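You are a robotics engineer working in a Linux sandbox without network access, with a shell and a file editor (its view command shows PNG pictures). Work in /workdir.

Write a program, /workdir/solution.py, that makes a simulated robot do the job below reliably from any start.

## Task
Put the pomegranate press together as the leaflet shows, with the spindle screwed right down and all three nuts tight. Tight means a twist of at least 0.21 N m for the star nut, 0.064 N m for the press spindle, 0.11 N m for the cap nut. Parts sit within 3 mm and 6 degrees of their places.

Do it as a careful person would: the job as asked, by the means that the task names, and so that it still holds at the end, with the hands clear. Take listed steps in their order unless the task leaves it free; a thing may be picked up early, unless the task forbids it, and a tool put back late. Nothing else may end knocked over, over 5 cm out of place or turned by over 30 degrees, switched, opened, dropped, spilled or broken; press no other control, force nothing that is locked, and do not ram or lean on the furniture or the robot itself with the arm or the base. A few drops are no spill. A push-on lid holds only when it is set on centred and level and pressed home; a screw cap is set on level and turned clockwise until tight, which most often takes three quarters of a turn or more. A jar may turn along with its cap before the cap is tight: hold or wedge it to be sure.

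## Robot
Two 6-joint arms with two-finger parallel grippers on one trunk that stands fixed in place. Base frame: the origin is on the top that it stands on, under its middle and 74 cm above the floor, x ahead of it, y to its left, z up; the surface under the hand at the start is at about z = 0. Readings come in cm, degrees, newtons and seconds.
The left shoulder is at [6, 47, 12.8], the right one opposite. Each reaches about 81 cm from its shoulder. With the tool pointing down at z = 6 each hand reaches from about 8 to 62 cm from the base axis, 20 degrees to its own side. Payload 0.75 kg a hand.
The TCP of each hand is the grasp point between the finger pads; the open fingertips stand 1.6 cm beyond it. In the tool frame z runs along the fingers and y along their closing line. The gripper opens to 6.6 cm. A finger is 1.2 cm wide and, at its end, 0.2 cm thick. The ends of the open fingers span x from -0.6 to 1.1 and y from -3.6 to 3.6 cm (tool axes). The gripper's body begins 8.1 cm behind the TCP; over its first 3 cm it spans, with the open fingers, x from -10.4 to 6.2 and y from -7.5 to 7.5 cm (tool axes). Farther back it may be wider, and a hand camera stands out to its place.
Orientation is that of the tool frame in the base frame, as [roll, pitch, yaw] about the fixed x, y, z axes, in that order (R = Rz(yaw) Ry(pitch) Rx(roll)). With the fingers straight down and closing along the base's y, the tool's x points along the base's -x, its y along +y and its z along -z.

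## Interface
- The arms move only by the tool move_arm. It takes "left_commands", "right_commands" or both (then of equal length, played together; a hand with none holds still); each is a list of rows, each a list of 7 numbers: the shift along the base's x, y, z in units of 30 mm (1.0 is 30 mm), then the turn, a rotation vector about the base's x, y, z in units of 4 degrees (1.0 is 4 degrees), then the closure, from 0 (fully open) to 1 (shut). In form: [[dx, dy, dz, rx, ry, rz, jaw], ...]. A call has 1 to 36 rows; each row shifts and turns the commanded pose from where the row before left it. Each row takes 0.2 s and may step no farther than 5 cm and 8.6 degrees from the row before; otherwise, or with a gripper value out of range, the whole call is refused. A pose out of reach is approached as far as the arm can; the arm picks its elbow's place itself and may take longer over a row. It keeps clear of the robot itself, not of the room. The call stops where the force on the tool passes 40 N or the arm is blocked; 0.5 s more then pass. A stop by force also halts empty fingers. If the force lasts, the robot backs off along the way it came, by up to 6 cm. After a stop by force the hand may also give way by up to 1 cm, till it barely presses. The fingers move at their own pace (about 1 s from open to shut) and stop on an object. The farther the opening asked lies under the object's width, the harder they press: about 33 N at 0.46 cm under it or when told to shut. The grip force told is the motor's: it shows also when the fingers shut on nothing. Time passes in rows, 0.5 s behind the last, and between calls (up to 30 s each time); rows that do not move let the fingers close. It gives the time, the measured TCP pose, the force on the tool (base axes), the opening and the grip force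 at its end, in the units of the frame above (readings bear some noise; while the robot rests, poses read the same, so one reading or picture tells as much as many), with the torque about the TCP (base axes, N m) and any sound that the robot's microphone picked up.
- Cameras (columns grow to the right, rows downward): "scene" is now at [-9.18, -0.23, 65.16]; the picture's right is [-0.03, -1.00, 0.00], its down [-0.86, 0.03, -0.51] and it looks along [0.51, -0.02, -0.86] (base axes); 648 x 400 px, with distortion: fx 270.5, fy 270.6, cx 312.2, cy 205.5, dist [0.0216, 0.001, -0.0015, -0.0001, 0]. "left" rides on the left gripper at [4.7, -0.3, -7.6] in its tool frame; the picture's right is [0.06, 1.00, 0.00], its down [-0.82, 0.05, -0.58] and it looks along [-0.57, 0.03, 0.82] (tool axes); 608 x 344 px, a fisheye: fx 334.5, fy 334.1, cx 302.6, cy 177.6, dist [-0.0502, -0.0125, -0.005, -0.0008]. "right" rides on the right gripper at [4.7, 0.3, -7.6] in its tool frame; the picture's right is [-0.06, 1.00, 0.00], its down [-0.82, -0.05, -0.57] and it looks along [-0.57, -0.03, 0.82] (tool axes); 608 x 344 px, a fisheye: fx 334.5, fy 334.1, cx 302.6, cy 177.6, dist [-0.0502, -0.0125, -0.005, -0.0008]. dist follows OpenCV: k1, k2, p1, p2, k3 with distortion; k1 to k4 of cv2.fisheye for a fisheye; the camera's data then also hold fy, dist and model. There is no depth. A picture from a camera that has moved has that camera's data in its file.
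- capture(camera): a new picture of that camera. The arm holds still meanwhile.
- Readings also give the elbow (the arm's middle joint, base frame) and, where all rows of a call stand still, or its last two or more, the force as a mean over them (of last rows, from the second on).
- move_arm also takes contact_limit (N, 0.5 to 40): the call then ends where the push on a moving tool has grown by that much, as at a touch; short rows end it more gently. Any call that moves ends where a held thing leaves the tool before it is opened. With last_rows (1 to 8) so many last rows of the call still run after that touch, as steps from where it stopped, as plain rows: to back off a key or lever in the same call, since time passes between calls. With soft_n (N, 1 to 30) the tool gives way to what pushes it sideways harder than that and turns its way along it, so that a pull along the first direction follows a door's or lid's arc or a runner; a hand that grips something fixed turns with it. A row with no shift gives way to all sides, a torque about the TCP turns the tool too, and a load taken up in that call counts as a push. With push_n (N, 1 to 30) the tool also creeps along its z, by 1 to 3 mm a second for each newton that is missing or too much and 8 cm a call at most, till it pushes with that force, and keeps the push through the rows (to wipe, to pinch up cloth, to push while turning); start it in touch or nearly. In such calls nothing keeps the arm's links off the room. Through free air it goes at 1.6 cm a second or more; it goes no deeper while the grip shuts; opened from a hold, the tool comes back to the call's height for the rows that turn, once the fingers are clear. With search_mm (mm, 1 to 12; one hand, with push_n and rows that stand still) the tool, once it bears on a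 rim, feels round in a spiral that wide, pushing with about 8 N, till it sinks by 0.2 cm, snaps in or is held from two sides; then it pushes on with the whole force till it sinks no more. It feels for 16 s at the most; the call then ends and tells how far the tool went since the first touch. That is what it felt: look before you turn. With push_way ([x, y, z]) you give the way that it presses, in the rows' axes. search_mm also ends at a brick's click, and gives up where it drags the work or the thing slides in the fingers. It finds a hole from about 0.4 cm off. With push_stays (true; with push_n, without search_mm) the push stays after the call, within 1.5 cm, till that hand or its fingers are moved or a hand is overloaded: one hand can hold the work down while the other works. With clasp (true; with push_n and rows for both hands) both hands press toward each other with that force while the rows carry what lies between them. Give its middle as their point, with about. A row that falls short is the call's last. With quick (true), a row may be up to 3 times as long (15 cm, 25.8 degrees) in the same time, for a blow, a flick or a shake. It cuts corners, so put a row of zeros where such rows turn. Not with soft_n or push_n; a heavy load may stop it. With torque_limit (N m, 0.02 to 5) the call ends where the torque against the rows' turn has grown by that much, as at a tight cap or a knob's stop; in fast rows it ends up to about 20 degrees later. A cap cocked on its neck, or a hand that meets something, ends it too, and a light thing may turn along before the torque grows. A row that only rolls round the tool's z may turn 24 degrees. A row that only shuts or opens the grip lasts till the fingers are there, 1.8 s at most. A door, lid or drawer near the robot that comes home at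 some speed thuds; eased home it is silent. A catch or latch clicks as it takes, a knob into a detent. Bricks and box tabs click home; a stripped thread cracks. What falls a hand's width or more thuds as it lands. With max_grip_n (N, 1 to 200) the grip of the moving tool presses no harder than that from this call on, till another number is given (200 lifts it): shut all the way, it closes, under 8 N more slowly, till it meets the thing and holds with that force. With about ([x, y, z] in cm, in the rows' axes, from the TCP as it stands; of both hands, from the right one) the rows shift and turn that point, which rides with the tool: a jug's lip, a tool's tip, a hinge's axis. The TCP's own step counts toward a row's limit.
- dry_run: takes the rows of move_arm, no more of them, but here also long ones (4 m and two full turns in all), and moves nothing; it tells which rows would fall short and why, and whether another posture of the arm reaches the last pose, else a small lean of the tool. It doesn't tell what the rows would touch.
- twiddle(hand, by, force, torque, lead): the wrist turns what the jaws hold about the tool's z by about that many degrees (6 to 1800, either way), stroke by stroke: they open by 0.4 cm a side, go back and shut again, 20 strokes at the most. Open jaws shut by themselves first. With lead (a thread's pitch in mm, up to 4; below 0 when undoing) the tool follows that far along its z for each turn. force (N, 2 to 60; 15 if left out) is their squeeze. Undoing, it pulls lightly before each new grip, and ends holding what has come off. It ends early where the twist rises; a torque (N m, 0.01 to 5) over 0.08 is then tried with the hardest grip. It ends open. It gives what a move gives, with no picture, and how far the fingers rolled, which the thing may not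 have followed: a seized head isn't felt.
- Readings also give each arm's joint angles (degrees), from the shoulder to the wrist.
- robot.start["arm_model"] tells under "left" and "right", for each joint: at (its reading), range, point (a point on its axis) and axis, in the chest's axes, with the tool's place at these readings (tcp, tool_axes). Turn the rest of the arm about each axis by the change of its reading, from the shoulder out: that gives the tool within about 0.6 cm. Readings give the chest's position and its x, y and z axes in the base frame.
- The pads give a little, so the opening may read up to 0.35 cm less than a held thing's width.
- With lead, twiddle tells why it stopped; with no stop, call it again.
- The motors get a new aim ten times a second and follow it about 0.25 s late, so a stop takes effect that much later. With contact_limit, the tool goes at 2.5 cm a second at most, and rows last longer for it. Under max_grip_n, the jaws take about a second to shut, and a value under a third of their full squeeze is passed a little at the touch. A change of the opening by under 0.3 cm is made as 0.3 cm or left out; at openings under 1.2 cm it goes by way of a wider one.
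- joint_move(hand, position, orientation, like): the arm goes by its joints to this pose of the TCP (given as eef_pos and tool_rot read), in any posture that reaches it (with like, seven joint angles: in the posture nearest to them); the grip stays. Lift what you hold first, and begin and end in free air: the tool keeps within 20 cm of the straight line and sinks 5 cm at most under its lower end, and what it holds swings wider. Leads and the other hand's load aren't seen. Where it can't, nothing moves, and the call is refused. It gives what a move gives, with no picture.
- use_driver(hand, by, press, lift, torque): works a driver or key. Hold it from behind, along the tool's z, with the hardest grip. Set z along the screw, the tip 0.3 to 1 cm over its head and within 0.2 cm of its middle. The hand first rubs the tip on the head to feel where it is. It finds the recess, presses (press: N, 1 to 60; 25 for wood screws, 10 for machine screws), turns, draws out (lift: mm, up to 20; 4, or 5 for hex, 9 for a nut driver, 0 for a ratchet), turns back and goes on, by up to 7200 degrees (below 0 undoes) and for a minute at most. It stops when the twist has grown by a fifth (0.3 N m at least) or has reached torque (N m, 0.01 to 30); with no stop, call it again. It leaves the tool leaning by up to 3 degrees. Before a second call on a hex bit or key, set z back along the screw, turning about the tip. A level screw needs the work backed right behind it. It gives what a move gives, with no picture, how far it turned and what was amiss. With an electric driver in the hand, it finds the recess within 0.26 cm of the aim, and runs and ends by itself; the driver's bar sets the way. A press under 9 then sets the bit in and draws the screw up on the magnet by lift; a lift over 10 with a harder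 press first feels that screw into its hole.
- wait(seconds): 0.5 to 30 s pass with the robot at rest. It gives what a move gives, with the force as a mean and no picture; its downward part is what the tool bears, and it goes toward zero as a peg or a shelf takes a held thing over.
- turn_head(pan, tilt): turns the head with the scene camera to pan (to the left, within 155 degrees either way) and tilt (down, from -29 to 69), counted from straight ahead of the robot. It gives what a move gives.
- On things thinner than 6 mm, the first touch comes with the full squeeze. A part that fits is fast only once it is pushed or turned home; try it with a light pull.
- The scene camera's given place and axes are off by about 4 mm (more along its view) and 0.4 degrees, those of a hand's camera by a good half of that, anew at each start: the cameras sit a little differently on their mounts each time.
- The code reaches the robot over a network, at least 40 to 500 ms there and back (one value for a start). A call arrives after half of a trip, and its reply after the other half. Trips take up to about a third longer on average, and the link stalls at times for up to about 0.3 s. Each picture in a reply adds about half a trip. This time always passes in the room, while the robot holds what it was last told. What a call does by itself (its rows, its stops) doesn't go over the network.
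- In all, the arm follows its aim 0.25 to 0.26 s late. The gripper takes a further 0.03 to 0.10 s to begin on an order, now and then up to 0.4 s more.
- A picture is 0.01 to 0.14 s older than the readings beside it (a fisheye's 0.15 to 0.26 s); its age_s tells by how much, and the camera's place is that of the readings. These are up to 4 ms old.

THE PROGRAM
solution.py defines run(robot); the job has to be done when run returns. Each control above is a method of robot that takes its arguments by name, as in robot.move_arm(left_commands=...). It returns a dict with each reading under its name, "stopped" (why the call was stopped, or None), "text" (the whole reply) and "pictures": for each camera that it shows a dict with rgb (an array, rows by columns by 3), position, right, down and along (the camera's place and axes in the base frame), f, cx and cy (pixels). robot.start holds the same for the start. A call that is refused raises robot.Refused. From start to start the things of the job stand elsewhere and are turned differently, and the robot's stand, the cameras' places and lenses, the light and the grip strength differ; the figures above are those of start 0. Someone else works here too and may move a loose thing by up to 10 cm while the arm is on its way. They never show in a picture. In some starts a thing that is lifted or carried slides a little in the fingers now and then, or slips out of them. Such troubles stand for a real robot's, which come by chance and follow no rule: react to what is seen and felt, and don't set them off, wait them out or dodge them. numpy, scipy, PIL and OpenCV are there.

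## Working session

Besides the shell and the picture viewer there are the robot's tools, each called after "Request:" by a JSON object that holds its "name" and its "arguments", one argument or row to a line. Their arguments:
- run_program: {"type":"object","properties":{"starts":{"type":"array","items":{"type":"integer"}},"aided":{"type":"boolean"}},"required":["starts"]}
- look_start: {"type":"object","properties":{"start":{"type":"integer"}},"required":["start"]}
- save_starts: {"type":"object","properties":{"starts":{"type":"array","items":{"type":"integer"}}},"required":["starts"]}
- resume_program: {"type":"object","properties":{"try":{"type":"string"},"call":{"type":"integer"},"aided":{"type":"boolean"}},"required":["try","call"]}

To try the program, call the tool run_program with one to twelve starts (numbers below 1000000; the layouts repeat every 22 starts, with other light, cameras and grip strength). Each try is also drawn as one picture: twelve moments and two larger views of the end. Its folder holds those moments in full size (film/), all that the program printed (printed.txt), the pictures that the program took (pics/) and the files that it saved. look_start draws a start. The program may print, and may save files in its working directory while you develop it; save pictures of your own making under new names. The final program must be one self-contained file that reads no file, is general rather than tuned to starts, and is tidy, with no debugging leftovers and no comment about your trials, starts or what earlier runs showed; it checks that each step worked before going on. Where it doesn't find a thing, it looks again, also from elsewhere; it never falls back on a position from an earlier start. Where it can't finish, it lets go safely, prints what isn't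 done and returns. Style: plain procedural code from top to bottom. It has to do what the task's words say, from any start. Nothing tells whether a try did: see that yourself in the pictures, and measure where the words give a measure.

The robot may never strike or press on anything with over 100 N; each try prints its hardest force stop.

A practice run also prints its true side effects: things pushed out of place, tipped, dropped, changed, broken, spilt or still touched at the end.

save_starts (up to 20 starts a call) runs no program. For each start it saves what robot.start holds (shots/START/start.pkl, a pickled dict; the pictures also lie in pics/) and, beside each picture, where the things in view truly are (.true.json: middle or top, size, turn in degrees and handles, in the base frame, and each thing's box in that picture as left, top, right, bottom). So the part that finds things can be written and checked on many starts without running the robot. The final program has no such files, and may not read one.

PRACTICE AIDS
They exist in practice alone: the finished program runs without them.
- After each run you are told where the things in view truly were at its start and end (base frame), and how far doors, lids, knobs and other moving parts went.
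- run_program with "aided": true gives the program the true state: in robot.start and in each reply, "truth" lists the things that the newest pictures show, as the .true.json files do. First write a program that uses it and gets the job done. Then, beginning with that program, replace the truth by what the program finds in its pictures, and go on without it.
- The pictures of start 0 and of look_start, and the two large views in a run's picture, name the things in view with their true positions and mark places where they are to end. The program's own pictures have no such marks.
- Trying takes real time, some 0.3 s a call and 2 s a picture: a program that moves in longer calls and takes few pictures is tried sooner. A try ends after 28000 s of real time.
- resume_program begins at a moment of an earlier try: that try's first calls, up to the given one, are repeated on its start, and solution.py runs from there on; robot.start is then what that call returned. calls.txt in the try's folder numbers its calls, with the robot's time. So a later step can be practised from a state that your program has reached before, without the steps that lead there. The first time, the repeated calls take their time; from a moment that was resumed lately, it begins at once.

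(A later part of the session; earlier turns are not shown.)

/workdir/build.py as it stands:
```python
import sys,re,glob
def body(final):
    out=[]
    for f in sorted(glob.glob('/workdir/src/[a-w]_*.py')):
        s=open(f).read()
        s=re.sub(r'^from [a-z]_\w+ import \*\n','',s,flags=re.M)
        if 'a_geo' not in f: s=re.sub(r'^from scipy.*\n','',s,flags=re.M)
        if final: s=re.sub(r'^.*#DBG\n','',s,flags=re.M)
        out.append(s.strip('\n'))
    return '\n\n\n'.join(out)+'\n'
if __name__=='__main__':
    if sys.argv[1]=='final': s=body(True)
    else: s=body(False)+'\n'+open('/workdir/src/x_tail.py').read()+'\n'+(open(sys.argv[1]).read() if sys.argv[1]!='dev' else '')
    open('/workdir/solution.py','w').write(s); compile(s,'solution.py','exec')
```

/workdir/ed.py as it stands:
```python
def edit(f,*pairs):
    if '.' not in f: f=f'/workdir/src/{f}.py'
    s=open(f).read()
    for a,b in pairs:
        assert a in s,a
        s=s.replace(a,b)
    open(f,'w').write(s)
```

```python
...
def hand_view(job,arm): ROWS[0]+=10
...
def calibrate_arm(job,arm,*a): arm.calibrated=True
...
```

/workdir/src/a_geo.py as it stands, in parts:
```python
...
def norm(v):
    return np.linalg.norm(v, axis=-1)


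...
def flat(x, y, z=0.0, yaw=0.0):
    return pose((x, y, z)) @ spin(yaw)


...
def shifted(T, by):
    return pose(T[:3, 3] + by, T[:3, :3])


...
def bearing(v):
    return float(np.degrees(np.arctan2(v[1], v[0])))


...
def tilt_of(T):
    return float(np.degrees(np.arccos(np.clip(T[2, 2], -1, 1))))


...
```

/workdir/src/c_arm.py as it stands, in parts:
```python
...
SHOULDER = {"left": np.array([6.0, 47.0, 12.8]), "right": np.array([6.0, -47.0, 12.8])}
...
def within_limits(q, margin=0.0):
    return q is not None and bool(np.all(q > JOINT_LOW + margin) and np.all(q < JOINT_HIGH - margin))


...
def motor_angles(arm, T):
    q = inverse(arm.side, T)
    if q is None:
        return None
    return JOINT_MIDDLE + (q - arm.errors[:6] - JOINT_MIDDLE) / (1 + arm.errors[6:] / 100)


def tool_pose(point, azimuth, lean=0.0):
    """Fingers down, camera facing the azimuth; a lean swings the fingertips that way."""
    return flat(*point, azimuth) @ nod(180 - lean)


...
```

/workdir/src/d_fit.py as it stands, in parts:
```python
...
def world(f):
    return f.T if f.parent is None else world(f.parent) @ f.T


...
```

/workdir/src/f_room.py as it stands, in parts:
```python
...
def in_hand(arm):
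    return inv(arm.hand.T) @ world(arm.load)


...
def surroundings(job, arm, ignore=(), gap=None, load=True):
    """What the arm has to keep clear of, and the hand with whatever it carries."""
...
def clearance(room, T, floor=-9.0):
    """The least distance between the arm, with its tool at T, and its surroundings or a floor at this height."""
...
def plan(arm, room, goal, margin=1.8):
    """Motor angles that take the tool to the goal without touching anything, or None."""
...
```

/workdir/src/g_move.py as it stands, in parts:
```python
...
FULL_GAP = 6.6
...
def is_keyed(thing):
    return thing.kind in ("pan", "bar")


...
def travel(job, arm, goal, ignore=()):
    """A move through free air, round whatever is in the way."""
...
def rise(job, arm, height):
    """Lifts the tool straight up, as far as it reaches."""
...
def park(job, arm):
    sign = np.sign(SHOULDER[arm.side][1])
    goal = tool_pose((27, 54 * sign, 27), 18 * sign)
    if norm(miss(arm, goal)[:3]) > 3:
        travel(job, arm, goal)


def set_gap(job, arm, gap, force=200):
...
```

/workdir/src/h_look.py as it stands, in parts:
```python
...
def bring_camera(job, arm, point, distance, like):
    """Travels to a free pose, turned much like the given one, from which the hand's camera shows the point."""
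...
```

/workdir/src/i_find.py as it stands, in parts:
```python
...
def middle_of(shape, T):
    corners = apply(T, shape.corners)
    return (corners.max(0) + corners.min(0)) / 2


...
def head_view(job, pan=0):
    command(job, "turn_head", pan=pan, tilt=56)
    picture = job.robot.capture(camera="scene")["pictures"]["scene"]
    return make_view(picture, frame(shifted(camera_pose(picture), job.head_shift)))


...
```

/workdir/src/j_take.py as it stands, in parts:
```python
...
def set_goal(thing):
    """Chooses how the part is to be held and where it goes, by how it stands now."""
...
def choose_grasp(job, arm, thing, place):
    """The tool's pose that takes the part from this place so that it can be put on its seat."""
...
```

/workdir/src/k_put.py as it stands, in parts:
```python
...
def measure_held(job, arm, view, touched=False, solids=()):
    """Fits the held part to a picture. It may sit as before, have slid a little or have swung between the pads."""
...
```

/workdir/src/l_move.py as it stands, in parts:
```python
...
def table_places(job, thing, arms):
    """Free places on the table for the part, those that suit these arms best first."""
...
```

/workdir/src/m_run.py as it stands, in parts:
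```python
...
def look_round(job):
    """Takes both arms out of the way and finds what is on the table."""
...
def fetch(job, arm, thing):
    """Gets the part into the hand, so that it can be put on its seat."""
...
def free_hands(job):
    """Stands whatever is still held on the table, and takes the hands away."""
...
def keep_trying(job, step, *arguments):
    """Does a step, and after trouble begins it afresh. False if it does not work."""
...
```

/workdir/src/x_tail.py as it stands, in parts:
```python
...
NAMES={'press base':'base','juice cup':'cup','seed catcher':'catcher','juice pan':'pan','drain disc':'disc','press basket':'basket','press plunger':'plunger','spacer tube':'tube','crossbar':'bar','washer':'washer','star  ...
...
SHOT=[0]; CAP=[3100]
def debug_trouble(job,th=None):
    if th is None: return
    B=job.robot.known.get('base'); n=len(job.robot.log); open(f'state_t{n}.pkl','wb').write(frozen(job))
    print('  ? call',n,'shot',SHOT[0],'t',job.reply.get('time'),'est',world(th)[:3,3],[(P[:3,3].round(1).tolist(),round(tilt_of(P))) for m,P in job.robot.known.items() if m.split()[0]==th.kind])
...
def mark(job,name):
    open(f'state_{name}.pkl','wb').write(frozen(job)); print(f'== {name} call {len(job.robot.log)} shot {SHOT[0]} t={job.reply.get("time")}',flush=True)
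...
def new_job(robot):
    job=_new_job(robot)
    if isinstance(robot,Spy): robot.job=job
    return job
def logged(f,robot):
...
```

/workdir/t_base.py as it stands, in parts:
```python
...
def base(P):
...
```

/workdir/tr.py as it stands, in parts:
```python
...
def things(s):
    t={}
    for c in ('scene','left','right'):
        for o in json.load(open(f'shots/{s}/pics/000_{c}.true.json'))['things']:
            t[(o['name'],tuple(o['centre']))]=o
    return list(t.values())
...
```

```bash
cd /workdir && python - <<'EOF'
from ed import edit
edit('k_put',("""    return match > 0.45 * thing.held_match and tilt_of(T) < (5 if is_keyed(thing) else 9) and ends.max() < thing.spec.entry - 0.25
""","""    sunk = thing.spec.entry - ends.max() > (0.45 if thing.kind == "washer" else 0.25)
    return sunk and match > 0.4 * thing.held_match and tilt_of(T) < (5 if is_keyed(thing) else 9)
"""))
edit('m_run',("""        calibrate_arm(job, giver, thing, 5)
""","""        base, place = thing.holder, thing.holder.T
        calibrate_arm(job, giver, base if thing.lying or thing.kind == "washer" else thing, 5)
        base.T = place
"""))
EOF
cat > e9.py <<'EOF'
def true_of(job,thing,near):
    c=[(norm(np.array(o['centre'])[:2]-near[:2]),o) for o in job.robot.truth or [] if NAMES.get(o['name'])==thing.kind]
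    return min(c,key=lambda x:x[0])[1] if c else None
def drop(job,thing,rng,height,leans):
    arm=job.arms['right']
    set_goal(thing); score,T=choose_grasp(job,arm,thing,thing.T)
    if score<0.6: return None
    fetch(job,arm,thing)
    room=surroundings(job,arm)
    places=table_places(job,thing,[arm])
    for k in range(200):
        P=places[rng.integers(min(len(places),8))][:3,3]
        T=tool_pose((P[0],P[1],height+rng.uniform(0,4)),rng.uniform(0,360),rng.choice(leans))
        T=shifted(T,(P-middle_of(thing.shape,T@in_hand(arm)))*(1,1,0))
        if within_limits(motor_angles(arm,T),3) and clearance(room,T,1)>1.5 and plan(arm,room,T): break
    else: T=None
    if T is not None: travel(job,arm,T)
    W=world(thing); arm.load=None; thing.T=flat(*W[:2,3]); thing.parent=None; thing.seen=False
    set_gap(job,arm,FULL_GAP); rise(job,arm,4); park(job,arm)
    head_view(job); o=true_of(job,thing,W[:3,3])
    print('DROP',thing.name,'tilt at release',round(tilt_of(W)),W[:3,3],'shot',SHOT[0],o and (o['centre'],o['tilt'],o['yaw']))
    return o
def exp(robot):
    job=new_job(robot); keep_trying(job,get_ready); mark(job,'ready'); arm=job.arms['right']
    rng=np.random.default_rng(int(abs(job.things['base'].T[0,3])*1000))
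    for name in ['washer 1','cap','star 1','cup','catcher','plunger','basket','star 2','disc','grip','bar']:
        thing=job.things[name]
        try:
            free_hands(job)
            o=drop(job,thing,rng,4 if name=='washer 1' else 9,(0,) if name=='washer 1' else (-85,-75,-65,75,85,60))
            if o is None: continue
            mark(job,'drop '+name)
            if name=='washer 1':
                try:
                    look_round(job); fetch(job,arm,thing); v=hand_view(job,arm); measure_held(job,arm,v,True); print('WASHER',true_of(job,thing,world(thing)[:3,3]),world(thing)[:3,3],tilt_of(world(thing)))
                except Trouble as t: print('Trouble',t); debug_trouble(job,thing)
                continue
            c=np.array(o['centre']); job.clutter.append((c[0],c[1],3.5,5))
            for dist,turn,lean in ((27,0,-15),(16,0,0),(16,70,-15)):
                bring_camera(job,arm,c+rng.normal(0,1,3)*(1,1,0),dist,tool_pose(c,bearing(c-SHOULDER['right'])+turn,lean)); hand_view(job,arm)
                o2=true_of(job,thing,c); print('VIEW',name,dist,'shot',SHOT[0],o2 and (o2['centre'],o2['tilt'],o2['yaw']))
        except Trouble as t: print('Trouble',t)
def run(robot): logged(exp,robot)
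EOF
python build.py e9.py
```

```text
(no output)
```

Request:
{"name": "run_program", "arguments": {
  "starts": [145,146,147,148,149,150,151,152,153,154,155,156],
  "aided": true
}}

```text
start 145: the program ran to its end; ended at 667 s after 257 calls; force stops 0; side effects: none; picture: runs/031_start145/film.png
truly, at the start (base frame, cm): press base middle [33.2, -10.1, 9.5], turned -78.0 degrees; juice cup middle [19.3, -26.6, 2.0], turned -102.0 degrees; seed catcher middle [18.0, -18.4, 1.0], turned -105.0 degrees; juice pan middle [42.3, 12.8, 0.8], turned -88.0 degrees; drain disc middle [23.8, 17.0, 0.6], turned 157.0 degrees; press basket middle [12.3, 12.9, 2.8], turned -156.0 degrees; press plunger middle [34.2, 26.7, 2.9], turned -176.0 degrees; spacer tube middle [47.3, -25.2, 5.3], turned -91.0 degrees; spacer tube middle [47.2, -30.2, 5.3], turned -91.0 degrees; crossbar middle [34.4, -31.5, 0.9], turned -90.0 degrees; washer middle [47.0, -41.0, 1.7], turned -91.0 degrees; washer middle [46.9, -45.6, 1.7], turned -91.0 degrees; hand grip middle [24.0, -47.9, 0.6], turned 167.0 degrees; star nut middle [39.2, -25.4, 0.9], turned 94.0 degrees; star nut middle [40.4, -31.1, 0.9], turned -15.0 degrees; press spindle middle [60.6, -38.1, 1.3], turned 119.0 degrees
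truly, at the end (base frame, cm): press base middle [33.2, -10.1, 9.5], turned -78.0 degrees; juice cup middle [24.6, -20.2, 2.0], turned -48.0 degrees; seed catcher middle [7.8, -4.6, 1.5], turned -103.0 degrees; juice pan middle [42.3, 12.8, 0.8], turned -88.0 degrees; drain disc middle [23.8, 17.0, 0.6], turned 157.0 degrees; press basket middle [11.8, 13.3, 2.8], turned -153.0 degrees; press plunger middle [34.2, 26.7, 2.9], turned -176.0 degrees; spacer tube middle [47.3, -25.2, 5.3], turned -91.0 degrees; spacer tube middle [47.2, -30.2, 5.3], turned -91.0 degrees; crossbar middle [19.9, -2.9, 0.9], turned 92.0 degrees; washer middle [27.1, -54.1, 0.1], turned 167.0 degrees; washer middle [46.9, -45.6, 1.7], turned -91.0 degrees; hand grip middle [24.0, -47.9, 0.6], turned 167.0 degrees; star nut middle [8.4, -24.3, 1.6], turned 25.0 degrees; star nut middle [7.9, -7.7, 0.9], turned -176.0 degrees; press spindle middle [60.6, -38.1, 1.3], turned 119.0 degrees
['== drop bar call 250 shot 61 t=649.4'] []

start 146: the program ran to its end; ended at 657 s after 270 calls; force stops 0; side effects: none; picture: runs/031_start146/film.png
truly, at the start (base frame, cm): press base middle [29.3, -16.6, 9.5], turned -95.0 degrees; juice cup middle [59.6, -45.9, 2.0], turned 108.0 degrees; seed catcher middle [16.8, -32.3, 1.0], turned 19.0 degrees; juice pan middle [41.8, 6.8, 0.8], turned 68.0 degrees; drain disc middle [14.4, -9.8, 0.6], turned -43.0 degrees; press basket middle [26.3, 2.6, 2.8], turned -103.0 degrees; press plunger middle [25.7, 17.9, 2.9], turned 34.0 degrees; spacer tube middle [46.5, -29.5, 5.3], turned -90.0 degrees; spacer tube middle [46.5, -34.5, 5.3], turned -90.0 degrees; crossbar middle [30.1, -36.2, 0.9], turned -76.0 degrees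; washer middle [46.5, -45.3, 1.7], turned -90.0 degrees; washer middle [46.5, -49.9, 1.7], turned -90.0 degrees; hand grip middle [20.6, -46.7, 0.6], turned -101.0 degrees; star nut middle [45.7, -12.8, 0.9], turned -16.0 degrees; star nut middle [45.9, -23.8, 0.9], turned -144.0 degrees; press spindle middle [52.3, -35.4, 1.3], turned 46.0 degrees
truly, at the end (base frame, cm): 
['== drop washer 1 call 63 shot 18 t=158.6'] []

start 147: the program ran to its end; ended at 690 s after 245 calls; force stops 0; side effects: none; picture: runs/031_start147/film.png
truly, at the start (base frame, cm): press base middle [27.9, -6.2, 9.5], turned -103.0 degrees; juice cup middle [42.6, -3.3, 2.0], turned -5.0 degrees; seed catcher middle [19.3, -25.4, 1.0], turned -88.0 degrees; juice pan middle [36.7, 18.0, 0.8], turned 66.0 degrees; drain disc middle [18.8, 18.1, 0.6], turned -51.0 degrees; press basket middle [12.0, 7.5, 2.8], turned -173.0 degrees; press plunger middle [19.3, 30.7, 2.9], turned 76.0 degrees; spacer tube middle [41.5, -24.5, 5.3], turned -90.0 degrees; spacer tube middle [41.5, -29.5, 5.3], turned -90.0 degrees; crossbar middle [52.4, -28.7, 0.9], turned -81.0 degrees; washer middle [41.5, -40.3, 1.7], turned -90.0 degrees; washer middle [41.5, -44.9, 1.7], turned -90.0 degrees; hand grip middle [23.6, -49.8, 0.6], turned -51.0 degrees; star nut middle [30.5, -28.8, 0.9], turned 112.0 degrees; star nut middle [33.0, -35.0, 0.9], turned -15.0 degrees; press spindle middle [41.5, -35.0, 4.9], turned -90.0 degrees
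truly, at the end (base frame, cm): press base middle [27.9, -6.2, 9.5], turned -103.0 degrees; juice cup middle [13.4, -17.3, 2.0], turned 0.0 degrees; seed catcher middle [30.9, -35.6, 1.0], turned 126.0 degrees; juice pan middle [36.7, 18.0, 0.8], turned 66.0 degrees; drain disc middle [18.8, 18.1, 0.6], turned -51.0 degrees; press basket middle [6.4, -22.0, 3.1], turned -63.0 degrees; press plunger middle [19.3, 30.7, 2.9], turned 76.0 degrees; spacer tube middle [41.5, -24.6, 5.3], turned -90.0 degrees; spacer tube middle [41.4, -29.6, 5.3], turned -90.0 degrees; crossbar middle [8.6, 5.0, 2.0], turned -87.0 degrees; washer middle [10.4, -11.7, 0.1], turned -74.0 degrees; washer middle [41.4, -45.0, 1.7], turned -90.0 degrees; hand grip middle [8.4, 1.1, 0.6], turned 104.0 degrees; star nut middle [39.6, -31.1, 1.7], turned 135.0 degrees; star nut middle [30.1, -22.1, 1.2], turned -153.0 degrees; press spindle middle [41.4, -35.1, 4.9], turned -90.0 degrees
['== drop bar call 238 shot 63 t=667.0'] ["Trouble the washer 1 can't be taken"]

start 148: the program ran to its end; ended at 593 s after 239 calls; force stops 0; side effects: none; picture: runs/031_start148/film.png
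truly, at the start (base frame, cm): press base middle [32.0, -6.1, 9.5], turned -93.0 degrees; juice cup middle [17.9, -15.3, 2.0], turned 14.0 degrees; seed catcher middle [51.1, -45.8, 1.0], turned -8.0 degrees; juice pan middle [34.2, 13.1, 0.8], turned -179.0 degrees; drain disc middle [10.2, 25.2, 0.6], turned -34.0 degrees; press basket middle [17.4, 14.0, 2.8], turned 107.0 degrees; press plunger middle [34.5, 26.9, 2.9], turned 16.0 degrees; spacer tube middle [48.7, -17.5, 5.3], turned -89.0 degrees; spacer tube middle [48.8, -22.5, 5.3], turned -89.0 degrees; crossbar middle [22.7, -31.4, 0.9], turned 58.0 degrees; washer middle [49.0, -33.3, 1.7], turned -89.0 degrees; washer middle [49.0, -37.9, 1.7], turned -89.0 degrees; hand grip middle [23.5, -44.5, 0.6], turned 177.0 degrees; star nut middle [37.2, -33.6, 0.9], turned -5.0 degrees; star nut middle [36.6, -39.2, 0.9], turned -27.0 degrees; press spindle middle [53.0, -29.8, 1.3], turned -44.0 degrees
truly, at the end (base frame, cm): press base middle [32.0, -6.1, 9.5], turned -93.0 degrees; juice cup middle [7.4, -15.6, 2.0], turned 174.0 degrees; seed catcher middle [18.8, -12.8, 1.9], turned -69.0 degrees; juice pan middle [34.2, 13.1, 0.8], turned -179.0 degrees; drain disc middle [10.2, 25.2, 0.6], turned -34.0 degrees; press basket middle [34.3, -29.2, 2.8], turned 54.0 degrees; press plunger middle [34.5, 26.9, 2.9], turned 16.0 degrees; spacer tube middle [48.7, -17.5, 5.3], turned -89.0 degrees; spacer tube middle [48.8, -22.5, 5.3], turned -89.0 degrees; crossbar middle [18.0, -27.9, 0.9], turned 59.0 degrees; washer middle [34.0, -22.9, 0.1], turned 11.0 degrees; washer middle [49.0, -37.9, 1.7], turned -89.0 degrees; star nut middle [35.5, -23.1, 1.0], turned -157.0 degrees; star nut middle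 [39.9, -35.4, 0.9], turned -131.0 degrees; press spindle middle [53.0, -29.8, 1.3], turned -44.0 degrees; cap nut middle [3.0, -14.8, 0.9], turned 166.0 degrees
['== drop grip call 227 shot 63 t=567.5'] ["Trouble the washer 1 can't be taken", 'Trouble the bar is not where it was seen']

start 149: the program ran to its end; ended at 786 s after 298 calls; force stops 0; side effects: none; picture: runs/031_start149/film.png
truly, at the start (base frame, cm): press base middle [32.1, -15.0, 9.5], turned -90.0 degrees; juice cup middle [55.1, -22.6, 2.0], turned 33.0 degrees; seed catcher middle [45.5, -18.4, 1.0], turned 102.0 degrees; juice pan middle [36.6, 8.6, 0.8], turned 53.0 degrees; drain disc middle [37.7, 29.1, 0.6], turned 152.0 degrees; press basket middle [14.1, -7.4, 2.8], turned 9.0 degrees; press plunger middle [17.8, 7.1, 2.9], turned -91.0 degrees; spacer tube middle [50.7, -30.2, 5.3], turned -96.0 degrees; spacer tube middle [50.2, -35.2, 5.3], turned -96.0 degrees; crossbar middle [34.8, -39.5, 0.9], turned -88.0 degrees; washer middle [49.0, -46.0, 1.7], turned -96.0 degrees; washer middle [48.6, -50.5, 1.7], turned -96.0 degrees; hand grip middle [22.6, -32.5, 0.6], turned -131.0 degrees; star nut middle [41.7, -31.8, 0.9], turned 79.0 degrees; star nut middle [35.7, -27.8, 0.9], turned 95.0 degrees; press spindle middle [49.6, -40.7, 4.9], turned -96.0 degrees
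truly, at the end (base frame, cm): press base middle [32.1, -15.0, 9.5], turned -90.0 degrees; juice cup middle [18.9, -20.9, 2.0], turned 29.0 degrees; seed catcher middle [9.4, -16.8, 1.0], turned 30.0 degrees; juice pan middle [36.6, 8.6, 0.8], turned 53.0 degrees; drain disc middle [37.7, 29.1, 0.6], turned 152.0 degrees; press basket middle [15.7, -8.7, 2.8], turned -86.0 degrees; press plunger middle [22.6, -1.9, 2.9], turned -177.0 degrees; spacer tube middle [50.7, -30.2, 5.3], turned -96.0 degrees; spacer tube middle [50.2, -35.1, 5.3], turned -96.0 degrees; crossbar middle [27.7, -52.9, 1.1], turned -126.0 degrees; washer middle [48.7, -50.4, 1.7], turned -96.0 degrees; hand grip middle [39.4, -29.7, 0.6], turned 24.0 degrees; star nut middle [42.5, -24.6, 1.2], turned 174.0 degrees; star nut middle [42.5, -43.9, 0.9], turned -135.0 degrees; press spindle middle [49.6, -40.6, 4.9], turned -96.0 degrees; cap nut middle [17.6, -36.3, 0.9], turned -105.0 degrees
['== drop bar call 292 shot 77 t=774.8'] ['Trouble the cap is not where it was seen']

start 150: the program ran to its end; ended at 649 s after 247 calls; force stops 0; side effects: none; picture: runs/031_start150/film.png
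truly, at the start (base frame, cm): press base middle [30.3, -7.0, 9.5], turned -83.0 degrees; juice cup middle [26.2, -24.3, 2.0], turned 99.0 degrees; seed catcher middle [8.5, -16.0, 1.0], turned -143.0 degrees; juice pan middle [45.0, 13.3, 0.8], turned 95.0 degrees; drain disc middle [30.4, 27.5, 0.6], turned 94.0 degrees; press basket middle [24.4, 8.1, 2.8], turned -83.0 degrees; press plunger middle [14.4, 16.0, 2.9], turned 140.0 degrees; spacer tube middle [46.5, -24.5, 5.3], turned -90.0 degrees; spacer tube middle [46.5, -29.5, 5.3], turned -90.0 degrees; crossbar middle [46.7, -6.1, 0.9], turned 115.0 degrees; hand grip middle [20.9, -45.6, 0.6], turned -127.0 degrees; star nut middle [49.5, -18.7, 0.9], turned -129.0 degrees; star nut middle [39.2, -37.9, 0.9], turned 111.0 degrees; press spindle middle [61.0, -32.8, 1.3], turned -10.0 degrees; cap nut middle [31.9, -40.5, 0.9], turned -66.0 degrees; leaflet middle [63.4, 9.0, 13.3], turned -90.0 degrees
truly, at the end (base frame, cm): press base middle [30.3, -7.0, 9.5], turned -83.0 degrees; juice cup middle [16.7, -19.0, 2.0], turned 63.0 degrees; seed catcher middle [38.7, -43.6, 1.0], turned -19.0 degrees; juice pan middle [45.0, 13.3, 0.8], turned 95.0 degrees; drain disc middle [30.4, 27.5, 0.6], turned 94.0 degrees; press basket middle [44.8, -14.3, 3.1], turned 110.0 degrees; press plunger middle [22.1, -20.0, 1.8], turned -110.0 degrees; spacer tube middle [46.5, -24.5, 5.3], turned -90.0 degrees; spacer tube middle [46.5, -29.5, 5.3], turned -90.0 degrees; crossbar middle [37.2, -14.9, 2.3], turned 69.0 degrees; washer middle [38.6, -30.9, 0.1], turned 99.0 degrees; washer middle [46.5, -44.9, 1.7], turned -90.0 degrees; hand grip middle [20.9, -45.6, 0.6], turned -127.0 degrees; star nut middle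 [49.5, -18.7, 0.9], turned -129.0 degrees; star nut middle [16.9, -11.2, 0.9], turned 104.0 degrees; press spindle middle [61.0, -32.8, 1.3], turned -10.0 degrees
['== drop bar call 241 shot 66 t=635.1'] ["Trouble the washer 1 can't be taken"]

start 151: the program ran to its end; ended at 771 s after 293 calls; force stops 0; side effects: none; picture: runs/031_start151/film.png
truly, at the start (base frame, cm): press base middle [29.3, -9.9, 9.5], turned -1.0 degrees; juice cup middle [43.1, -11.7, 2.0], turned -78.0 degrees; seed catcher middle [22.3, -28.2, 1.0], turned 72.0 degrees; juice pan middle [39.2, 16.8, 0.8], turned -86.0 degrees; drain disc middle [12.7, 15.6, 0.6], turned -31.0 degrees; press basket middle [10.9, -7.5, 2.8], turned -159.0 degrees; press plunger middle [24.4, 20.0, 2.9], turned 120.0 degrees; spacer tube middle [41.5, -24.5, 5.3], turned -90.0 degrees; spacer tube middle [41.5, -29.5, 5.3], turned -90.0 degrees; crossbar middle [29.4, -31.5, 0.9], turned -90.0 degrees; washer middle [41.4, -40.3, 1.7], turned -90.0 degrees; washer middle [41.4, -44.9, 1.7], turned -90.0 degrees; hand grip middle [12.7, -24.1, 0.6], turned -30.0 degrees; star nut middle [41.8, -18.4, 0.9], turned -174.0 degrees; star nut middle [34.3, -39.8, 0.9], turned -92.0 degrees; press spindle middle [47.6, -29.8, 1.3], turned -119.0 degrees
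truly, at the end (base frame, cm): press base middle [29.3, -9.9, 9.5], turned -1.0 degrees; juice cup middle [13.5, -13.5, 2.1], turned 158.0 degrees; seed catcher middle [18.8, -46.4, 1.0], turned -74.0 degrees; juice pan middle [39.2, 16.8, 0.8], turned -86.0 degrees; drain disc middle [12.7, 15.6, 0.6], turned -31.0 degrees; press basket middle [22.9, -24.8, 2.8], turned 33.0 degrees; press plunger middle [23.6, 10.5, 2.9], turned 107.0 degrees; spacer tube middle [41.5, -24.5, 5.3], turned -90.0 degrees; spacer tube middle [41.5, -29.5, 5.3], turned -90.0 degrees; crossbar middle [32.8, -40.4, 0.9], turned -109.0 degrees; washer middle [15.2, -13.9, 0.1], turned 22.0 degrees; washer middle [41.5, -44.9, 1.7], turned -90.0 degrees; hand grip middle [14.9, -3.4, 0.6], turned 81.0 degrees; star nut middle [27.7, -21.6, 0.9], turned 79.0 degrees; star nut middle [36.6, -28.9, 0.9], turned 77.0 degrees; press spindle middle [47.6, -29.8, 1.3], turned -119.0 degrees
['== drop bar call 287 shot 75 t=759.7'] ['Trouble the plunger is not where it was seen']

start 152: the program ran to its end; ended at 656 s after 266 calls; force stops 0; side effects: none; picture: runs/031_start152/film.png
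truly, at the start (base frame, cm): press base middle [39.1, -8.9, 9.5], turned -1.0 degrees; juice cup middle [17.7, -17.0, 2.0], turned -96.0 degrees; seed catcher middle [21.6, -42.2, 1.0], turned -157.0 degrees; juice pan middle [41.3, 19.8, 0.8], turned 63.0 degrees; drain disc middle [7.3, 16.6, 0.6], turned -9.0 degrees; press basket middle [23.4, -5.6, 2.8], turned -63.0 degrees; press plunger middle [18.5, 5.3, 2.9], turned 140.0 degrees; spacer tube middle [46.5, -24.5, 5.3], turned -90.0 degrees; spacer tube middle [46.5, -29.5, 5.3], turned -90.0 degrees; crossbar middle [14.9, -31.6, 0.9], turned -18.0 degrees; washer middle [46.5, -40.3, 1.7], turned -90.0 degrees; washer middle [46.5, -44.9, 1.7], turned -90.0 degrees; hand grip middle [32.3, -35.9, 0.6], turned 154.0 degrees; star nut middle [29.7, -23.4, 0.9], turned 85.0 degrees; star nut middle [36.2, -26.9, 0.9], turned 79.0 degrees; press spindle middle [60.0, -32.7, 1.3], turned -177.0 degrees
truly, at the end (base frame, cm): 
['== drop grip call 240 shot 65 t=592.7'] []

start 153: the program ran to its end; ended at 716 s after 254 calls; force stops 0; side effects: none; picture: runs/031_start153/film.png
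truly, at the start (base frame, cm): press base middle [29.5, -15.7, 9.5], turned 174.0 degrees; juice cup middle [4.8, -28.5, 2.0], turned -121.0 degrees; seed catcher middle [48.9, -25.1, 1.0], turned 90.0 degrees; juice pan middle [34.3, 6.0, 0.8], turned -178.0 degrees; drain disc middle [25.8, 23.7, 0.6], turned -145.0 degrees; press basket middle [17.7, 0.1, 2.8], turned -67.0 degrees; press plunger middle [11.4, 16.6, 2.9], turned 91.0 degrees; spacer tube middle [41.5, -29.5, 5.3], turned -90.0 degrees; spacer tube middle [41.5, -34.5, 5.3], turned -90.0 degrees; crossbar middle [14.8, -18.8, 0.9], turned 97.0 degrees; washer middle [41.4, -45.3, 1.7], turned -90.0 degrees; washer middle [41.4, -49.9, 1.7], turned -90.0 degrees; hand grip middle [20.3, -36.8, 0.6], turned 120.0 degrees; star nut middle [33.2, -29.5, 0.9], turned 95.0 degrees; star nut middle [32.2, -39.9, 0.9], turned -88.0 degrees; press spindle middle [49.2, -46.8, 1.3], turned 93.0 degrees
truly, at the end (base frame, cm): press base middle [29.5, -15.7, 9.5], turned 174.0 degrees; juice cup middle [32.3, -37.4, 2.0], turned 84.0 degrees; seed catcher middle [48.8, -25.0, 1.0], turned 90.0 degrees; juice pan middle [34.3, 6.0, 0.8], turned -178.0 degrees; drain disc middle [25.8, 23.7, 0.6], turned -145.0 degrees; press basket middle [34.9, -31.7, 3.1], turned -4.0 degrees; press plunger middle [25.5, -5.1, 1.8], turned -175.0 degrees; spacer tube middle [41.4, -29.5, 5.3], turned -90.0 degrees; spacer tube middle [41.4, -34.5, 5.3], turned -90.0 degrees; crossbar middle [8.6, -2.6, 0.9], turned 98.0 degrees; hand grip middle [14.7, 3.8, 0.6], turned -102.0 degrees; star nut middle [21.3, -2.7, 0.9], turned 144.0 degrees; star nut middle [32.4, -41.4, 0.9], turned -99.0 degrees; press spindle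 middle [49.2, -46.8, 1.3], turned 93.0 degrees; tasting pick middle [40.3, 48.4, 4.3], turned -90.0 degrees; tasting pick middle [40.3, 43.9, 4.3], turned -90.0 degrees
['== drop bar call 247 shot 63 t=694.4'] ['Trouble the fingers did not close on the catcher']

start 154: the program ran to its end; ended at 633 s after 244 calls; force stops 0; side effects: press washer0 on the floor; picture: runs/031_start154/film.png
truly, at the start (base frame, cm): press base middle [27.1, -10.0, 9.5], turned -90.0 degrees; juice cup middle [42.8, -11.2, 2.0], turned 121.0 degrees; seed catcher middle [11.7, -17.1, 1.0], turned 45.0 degrees; juice pan middle [37.5, 13.5, 0.8], turned 110.0 degrees; drain disc middle [12.8, -6.9, 0.6], turned -10.0 degrees; press basket middle [17.8, 7.4, 2.8], turned 115.0 degrees; press plunger middle [20.3, 29.2, 2.9], turned 85.0 degrees; spacer tube middle [41.4, -24.5, 5.3], turned -90.0 degrees; spacer tube middle [41.4, -29.5, 5.3], turned -90.0 degrees; crossbar middle [44.0, -52.0, 0.9], turned -2.0 degrees; washer middle [41.4, -40.3, 1.7], turned -90.0 degrees; washer middle [41.4, -44.9, 1.7], turned -90.0 degrees; hand grip middle [21.9, -46.6, 0.6], turned -102.0 degrees; star nut middle [40.6, -18.2, 0.9], turned 133.0 degrees; star nut middle [35.2, -32.5, 0.9], turned 90.0 degrees; press spindle middle [45.8, -38.2, 1.3], turned 1.0 degrees
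truly, at the end (base frame, cm): press base middle [27.1, -10.0, 9.5], turned -90.0 degrees; juice cup middle [32.0, -35.2, 2.0], turned 177.0 degrees; seed catcher middle [21.4, -15.3, 2.4], turned -53.0 degrees; juice pan middle [37.5, 13.5, 0.8], turned 110.0 degrees; drain disc middle [2.6, -15.6, 0.6], turned 73.0 degrees; press basket middle [15.8, -22.3, 2.8], turned -172.0 degrees; press plunger middle [20.3, 29.2, 2.9], turned 85.0 degrees; spacer tube middle [41.4, -24.5, 5.3], turned -90.0 degrees; spacer tube middle [41.4, -29.5, 5.3], turned -90.0 degrees; crossbar middle [16.3, -8.3, 2.1], turned 16.0 degrees; washer middle [41.4, -44.9, 1.7], turned -90.0 degrees; hand grip middle [23.9, -41.0, 0.6], turned -99.0 degrees; star nut middle [35.5, -25.0, 0.9], turned -158.0 degrees; press spindle middle [45.8, -38.2, 1.3], turned 1.0 degrees; tasting pick middle [40.3, 53.4, 4.3], turned -90.0 degrees; tasting pick middle [40.3, 48.9, 4.3], turned -90.0 degrees
['== drop bar call 238 shot 62 t=616.4'] ['Trouble the washer 1 slipped out of the fingers', 'Trouble the grip is not where it was seen']

start 155: the program ran to its end; ended at 770 s after 284 calls; force stops 0; side effects: press yoke is still touched; picture: runs/031_start155/film.png
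truly, at the start (base frame, cm): press base middle [33.1, -11.0, 9.5], turned 97.0 degrees; juice cup middle [8.8, -8.4, 2.0], turned 61.0 degrees; seed catcher middle [20.0, -30.7, 1.0], turned 98.0 degrees; juice pan middle [36.4, 9.9, 0.8], turned 77.0 degrees; drain disc middle [15.7, 22.7, 0.6], turned -62.0 degrees; press basket middle [23.4, 6.8, 2.8], turned -89.0 degrees; press plunger middle [12.9, 3.0, 2.9], turned -100.0 degrees; spacer tube middle [44.8, -27.5, 5.3], turned -85.0 degrees; spacer tube middle [45.2, -32.4, 5.3], turned -85.0 degrees; crossbar middle [29.5, -34.8, 0.9], turned -84.0 degrees; washer middle [46.1, -43.2, 1.7], turned -85.0 degrees; hand grip middle [11.0, -20.4, 0.6], turned 119.0 degrees; star nut middle [37.5, -27.2, 0.9], turned 98.0 degrees; star nut middle [35.3, -33.5, 0.9], turned 95.0 degrees; press spindle middle [50.4, -45.6, 1.4], turned 2.0 degrees; cap nut middle [36.9, -40.1, 0.9], turned -121.0 degrees
truly, at the end (base frame, cm): press base middle [33.1, -11.0, 9.5], turned 97.0 degrees; juice cup middle [1.0, -8.1, 2.0], turned 175.0 degrees; seed catcher middle [36.7, -21.3, 1.0], turned 50.0 degrees; juice pan middle [36.4, 9.9, 0.8], turned 77.0 degrees; drain disc middle [15.7, 22.7, 0.6], turned -62.0 degrees; press basket middle [37.9, -45.0, 3.1], turned 142.0 degrees; press plunger middle [13.9, -1.3, 2.9], turned -114.0 degrees; spacer tube middle [44.8, -27.5, 5.3], turned -85.0 degrees; spacer tube middle [45.2, -32.4, 5.3], turned -85.0 degrees; crossbar middle [9.4, -7.3, 3.2], turned -64.0 degrees; hand grip middle [37.3, -26.5, 0.6], turned -22.0 degrees; star nut middle [23.0, -18.3, 0.9], turned 29.0 degrees; star nut middle [42.6, -36.9, 1.7], turned -117.0 degrees; press spindle middle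 [50.4, -45.6, 1.4], turned 3.0 degrees; cap nut middle [15.0, -19.6, 1.1], turned 171.0 degrees; tasting pick middle [40.3, 53.4, 4.3], turned -90.0 degrees
['== drop bar call 277 shot 73 t=750.1'] []

start 156: the program ran to its end; ended at 858 s after 317 calls; force stops 0; side effects: none; picture: runs/031_start156/film.png
truly, at the start (base frame, cm): press base middle [23.4, -28.4, 9.5], turned -125.0 degrees; juice cup middle [21.9, -52.0, 2.0], turned -32.0 degrees; seed catcher middle [2.4, -61.2, 1.0], turned 163.0 degrees; juice pan middle [35.4, 5.2, 0.8], turned 84.0 degrees; drain disc middle [20.9, -10.5, 0.6], turned 21.0 degrees; press basket middle [10.1, -6.5, 2.8], turned 51.0 degrees; press plunger middle [14.6, 4.4, 2.9], turned -51.0 degrees; spacer tube middle [41.5, -44.5, 5.3], turned -90.0 degrees; spacer tube middle [41.5, -49.5, 5.3], turned -90.0 degrees; crossbar middle [30.1, -51.4, 0.9], turned -92.0 degrees; washer middle [41.4, -64.9, 1.7], turned -90.0 degrees; hand grip middle [4.1, -32.1, 0.6], turned -118.0 degrees; star nut middle [39.2, -34.6, 0.9], turned 61.0 degrees; star nut middle [35.2, -52.5, 0.9], turned 90.0 degrees; press spindle middle [49.2, -46.9, 1.3], turned -19.0 degrees; cap nut middle [24.8, -62.3, 0.9], turned -118.0 degrees
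truly, at the end (base frame, cm): press base middle [23.4, -28.4, 9.5], turned -125.0 degrees; juice cup middle [38.2, -11.5, 2.0], turned -51.0 degrees; seed catcher middle [-1.4, -67.7, 1.0], turned 163.0 degrees; juice pan middle [35.4, 5.2, 0.8], turned 84.0 degrees; drain disc middle [17.4, -9.7, 0.6], turned -95.0 degrees; press basket middle [16.1, -1.7, 2.8], turned 134.0 degrees; press plunger middle [32.4, -15.3, 2.9], turned 145.0 degrees; spacer tube middle [41.5, -44.5, 5.3], turned -90.0 degrees; spacer tube middle [41.5, -49.5, 5.3], turned -90.0 degrees; crossbar middle [42.8, -31.4, 0.9], turned -128.0 degrees; washer middle [13.8, -13.6, 0.1], turned -24.0 degrees; hand grip middle [4.1, -32.1, 0.6], turned -118.0 degrees; star nut middle [55.4, -36.5, 0.9], turned -100.0 degrees; star nut middle [35.7, -20.3, 0.9], turned 55.0 degrees; press spindle middle [49.2, -46.9, 1.3], turned -19.0 degrees; cap nut middle [34.0, -30.4, 0.9], turned 156.0 degrees
['== drop bar call 311 shot 79 t=845.9'] ['Trouble the catcher is not where it was seen']
```

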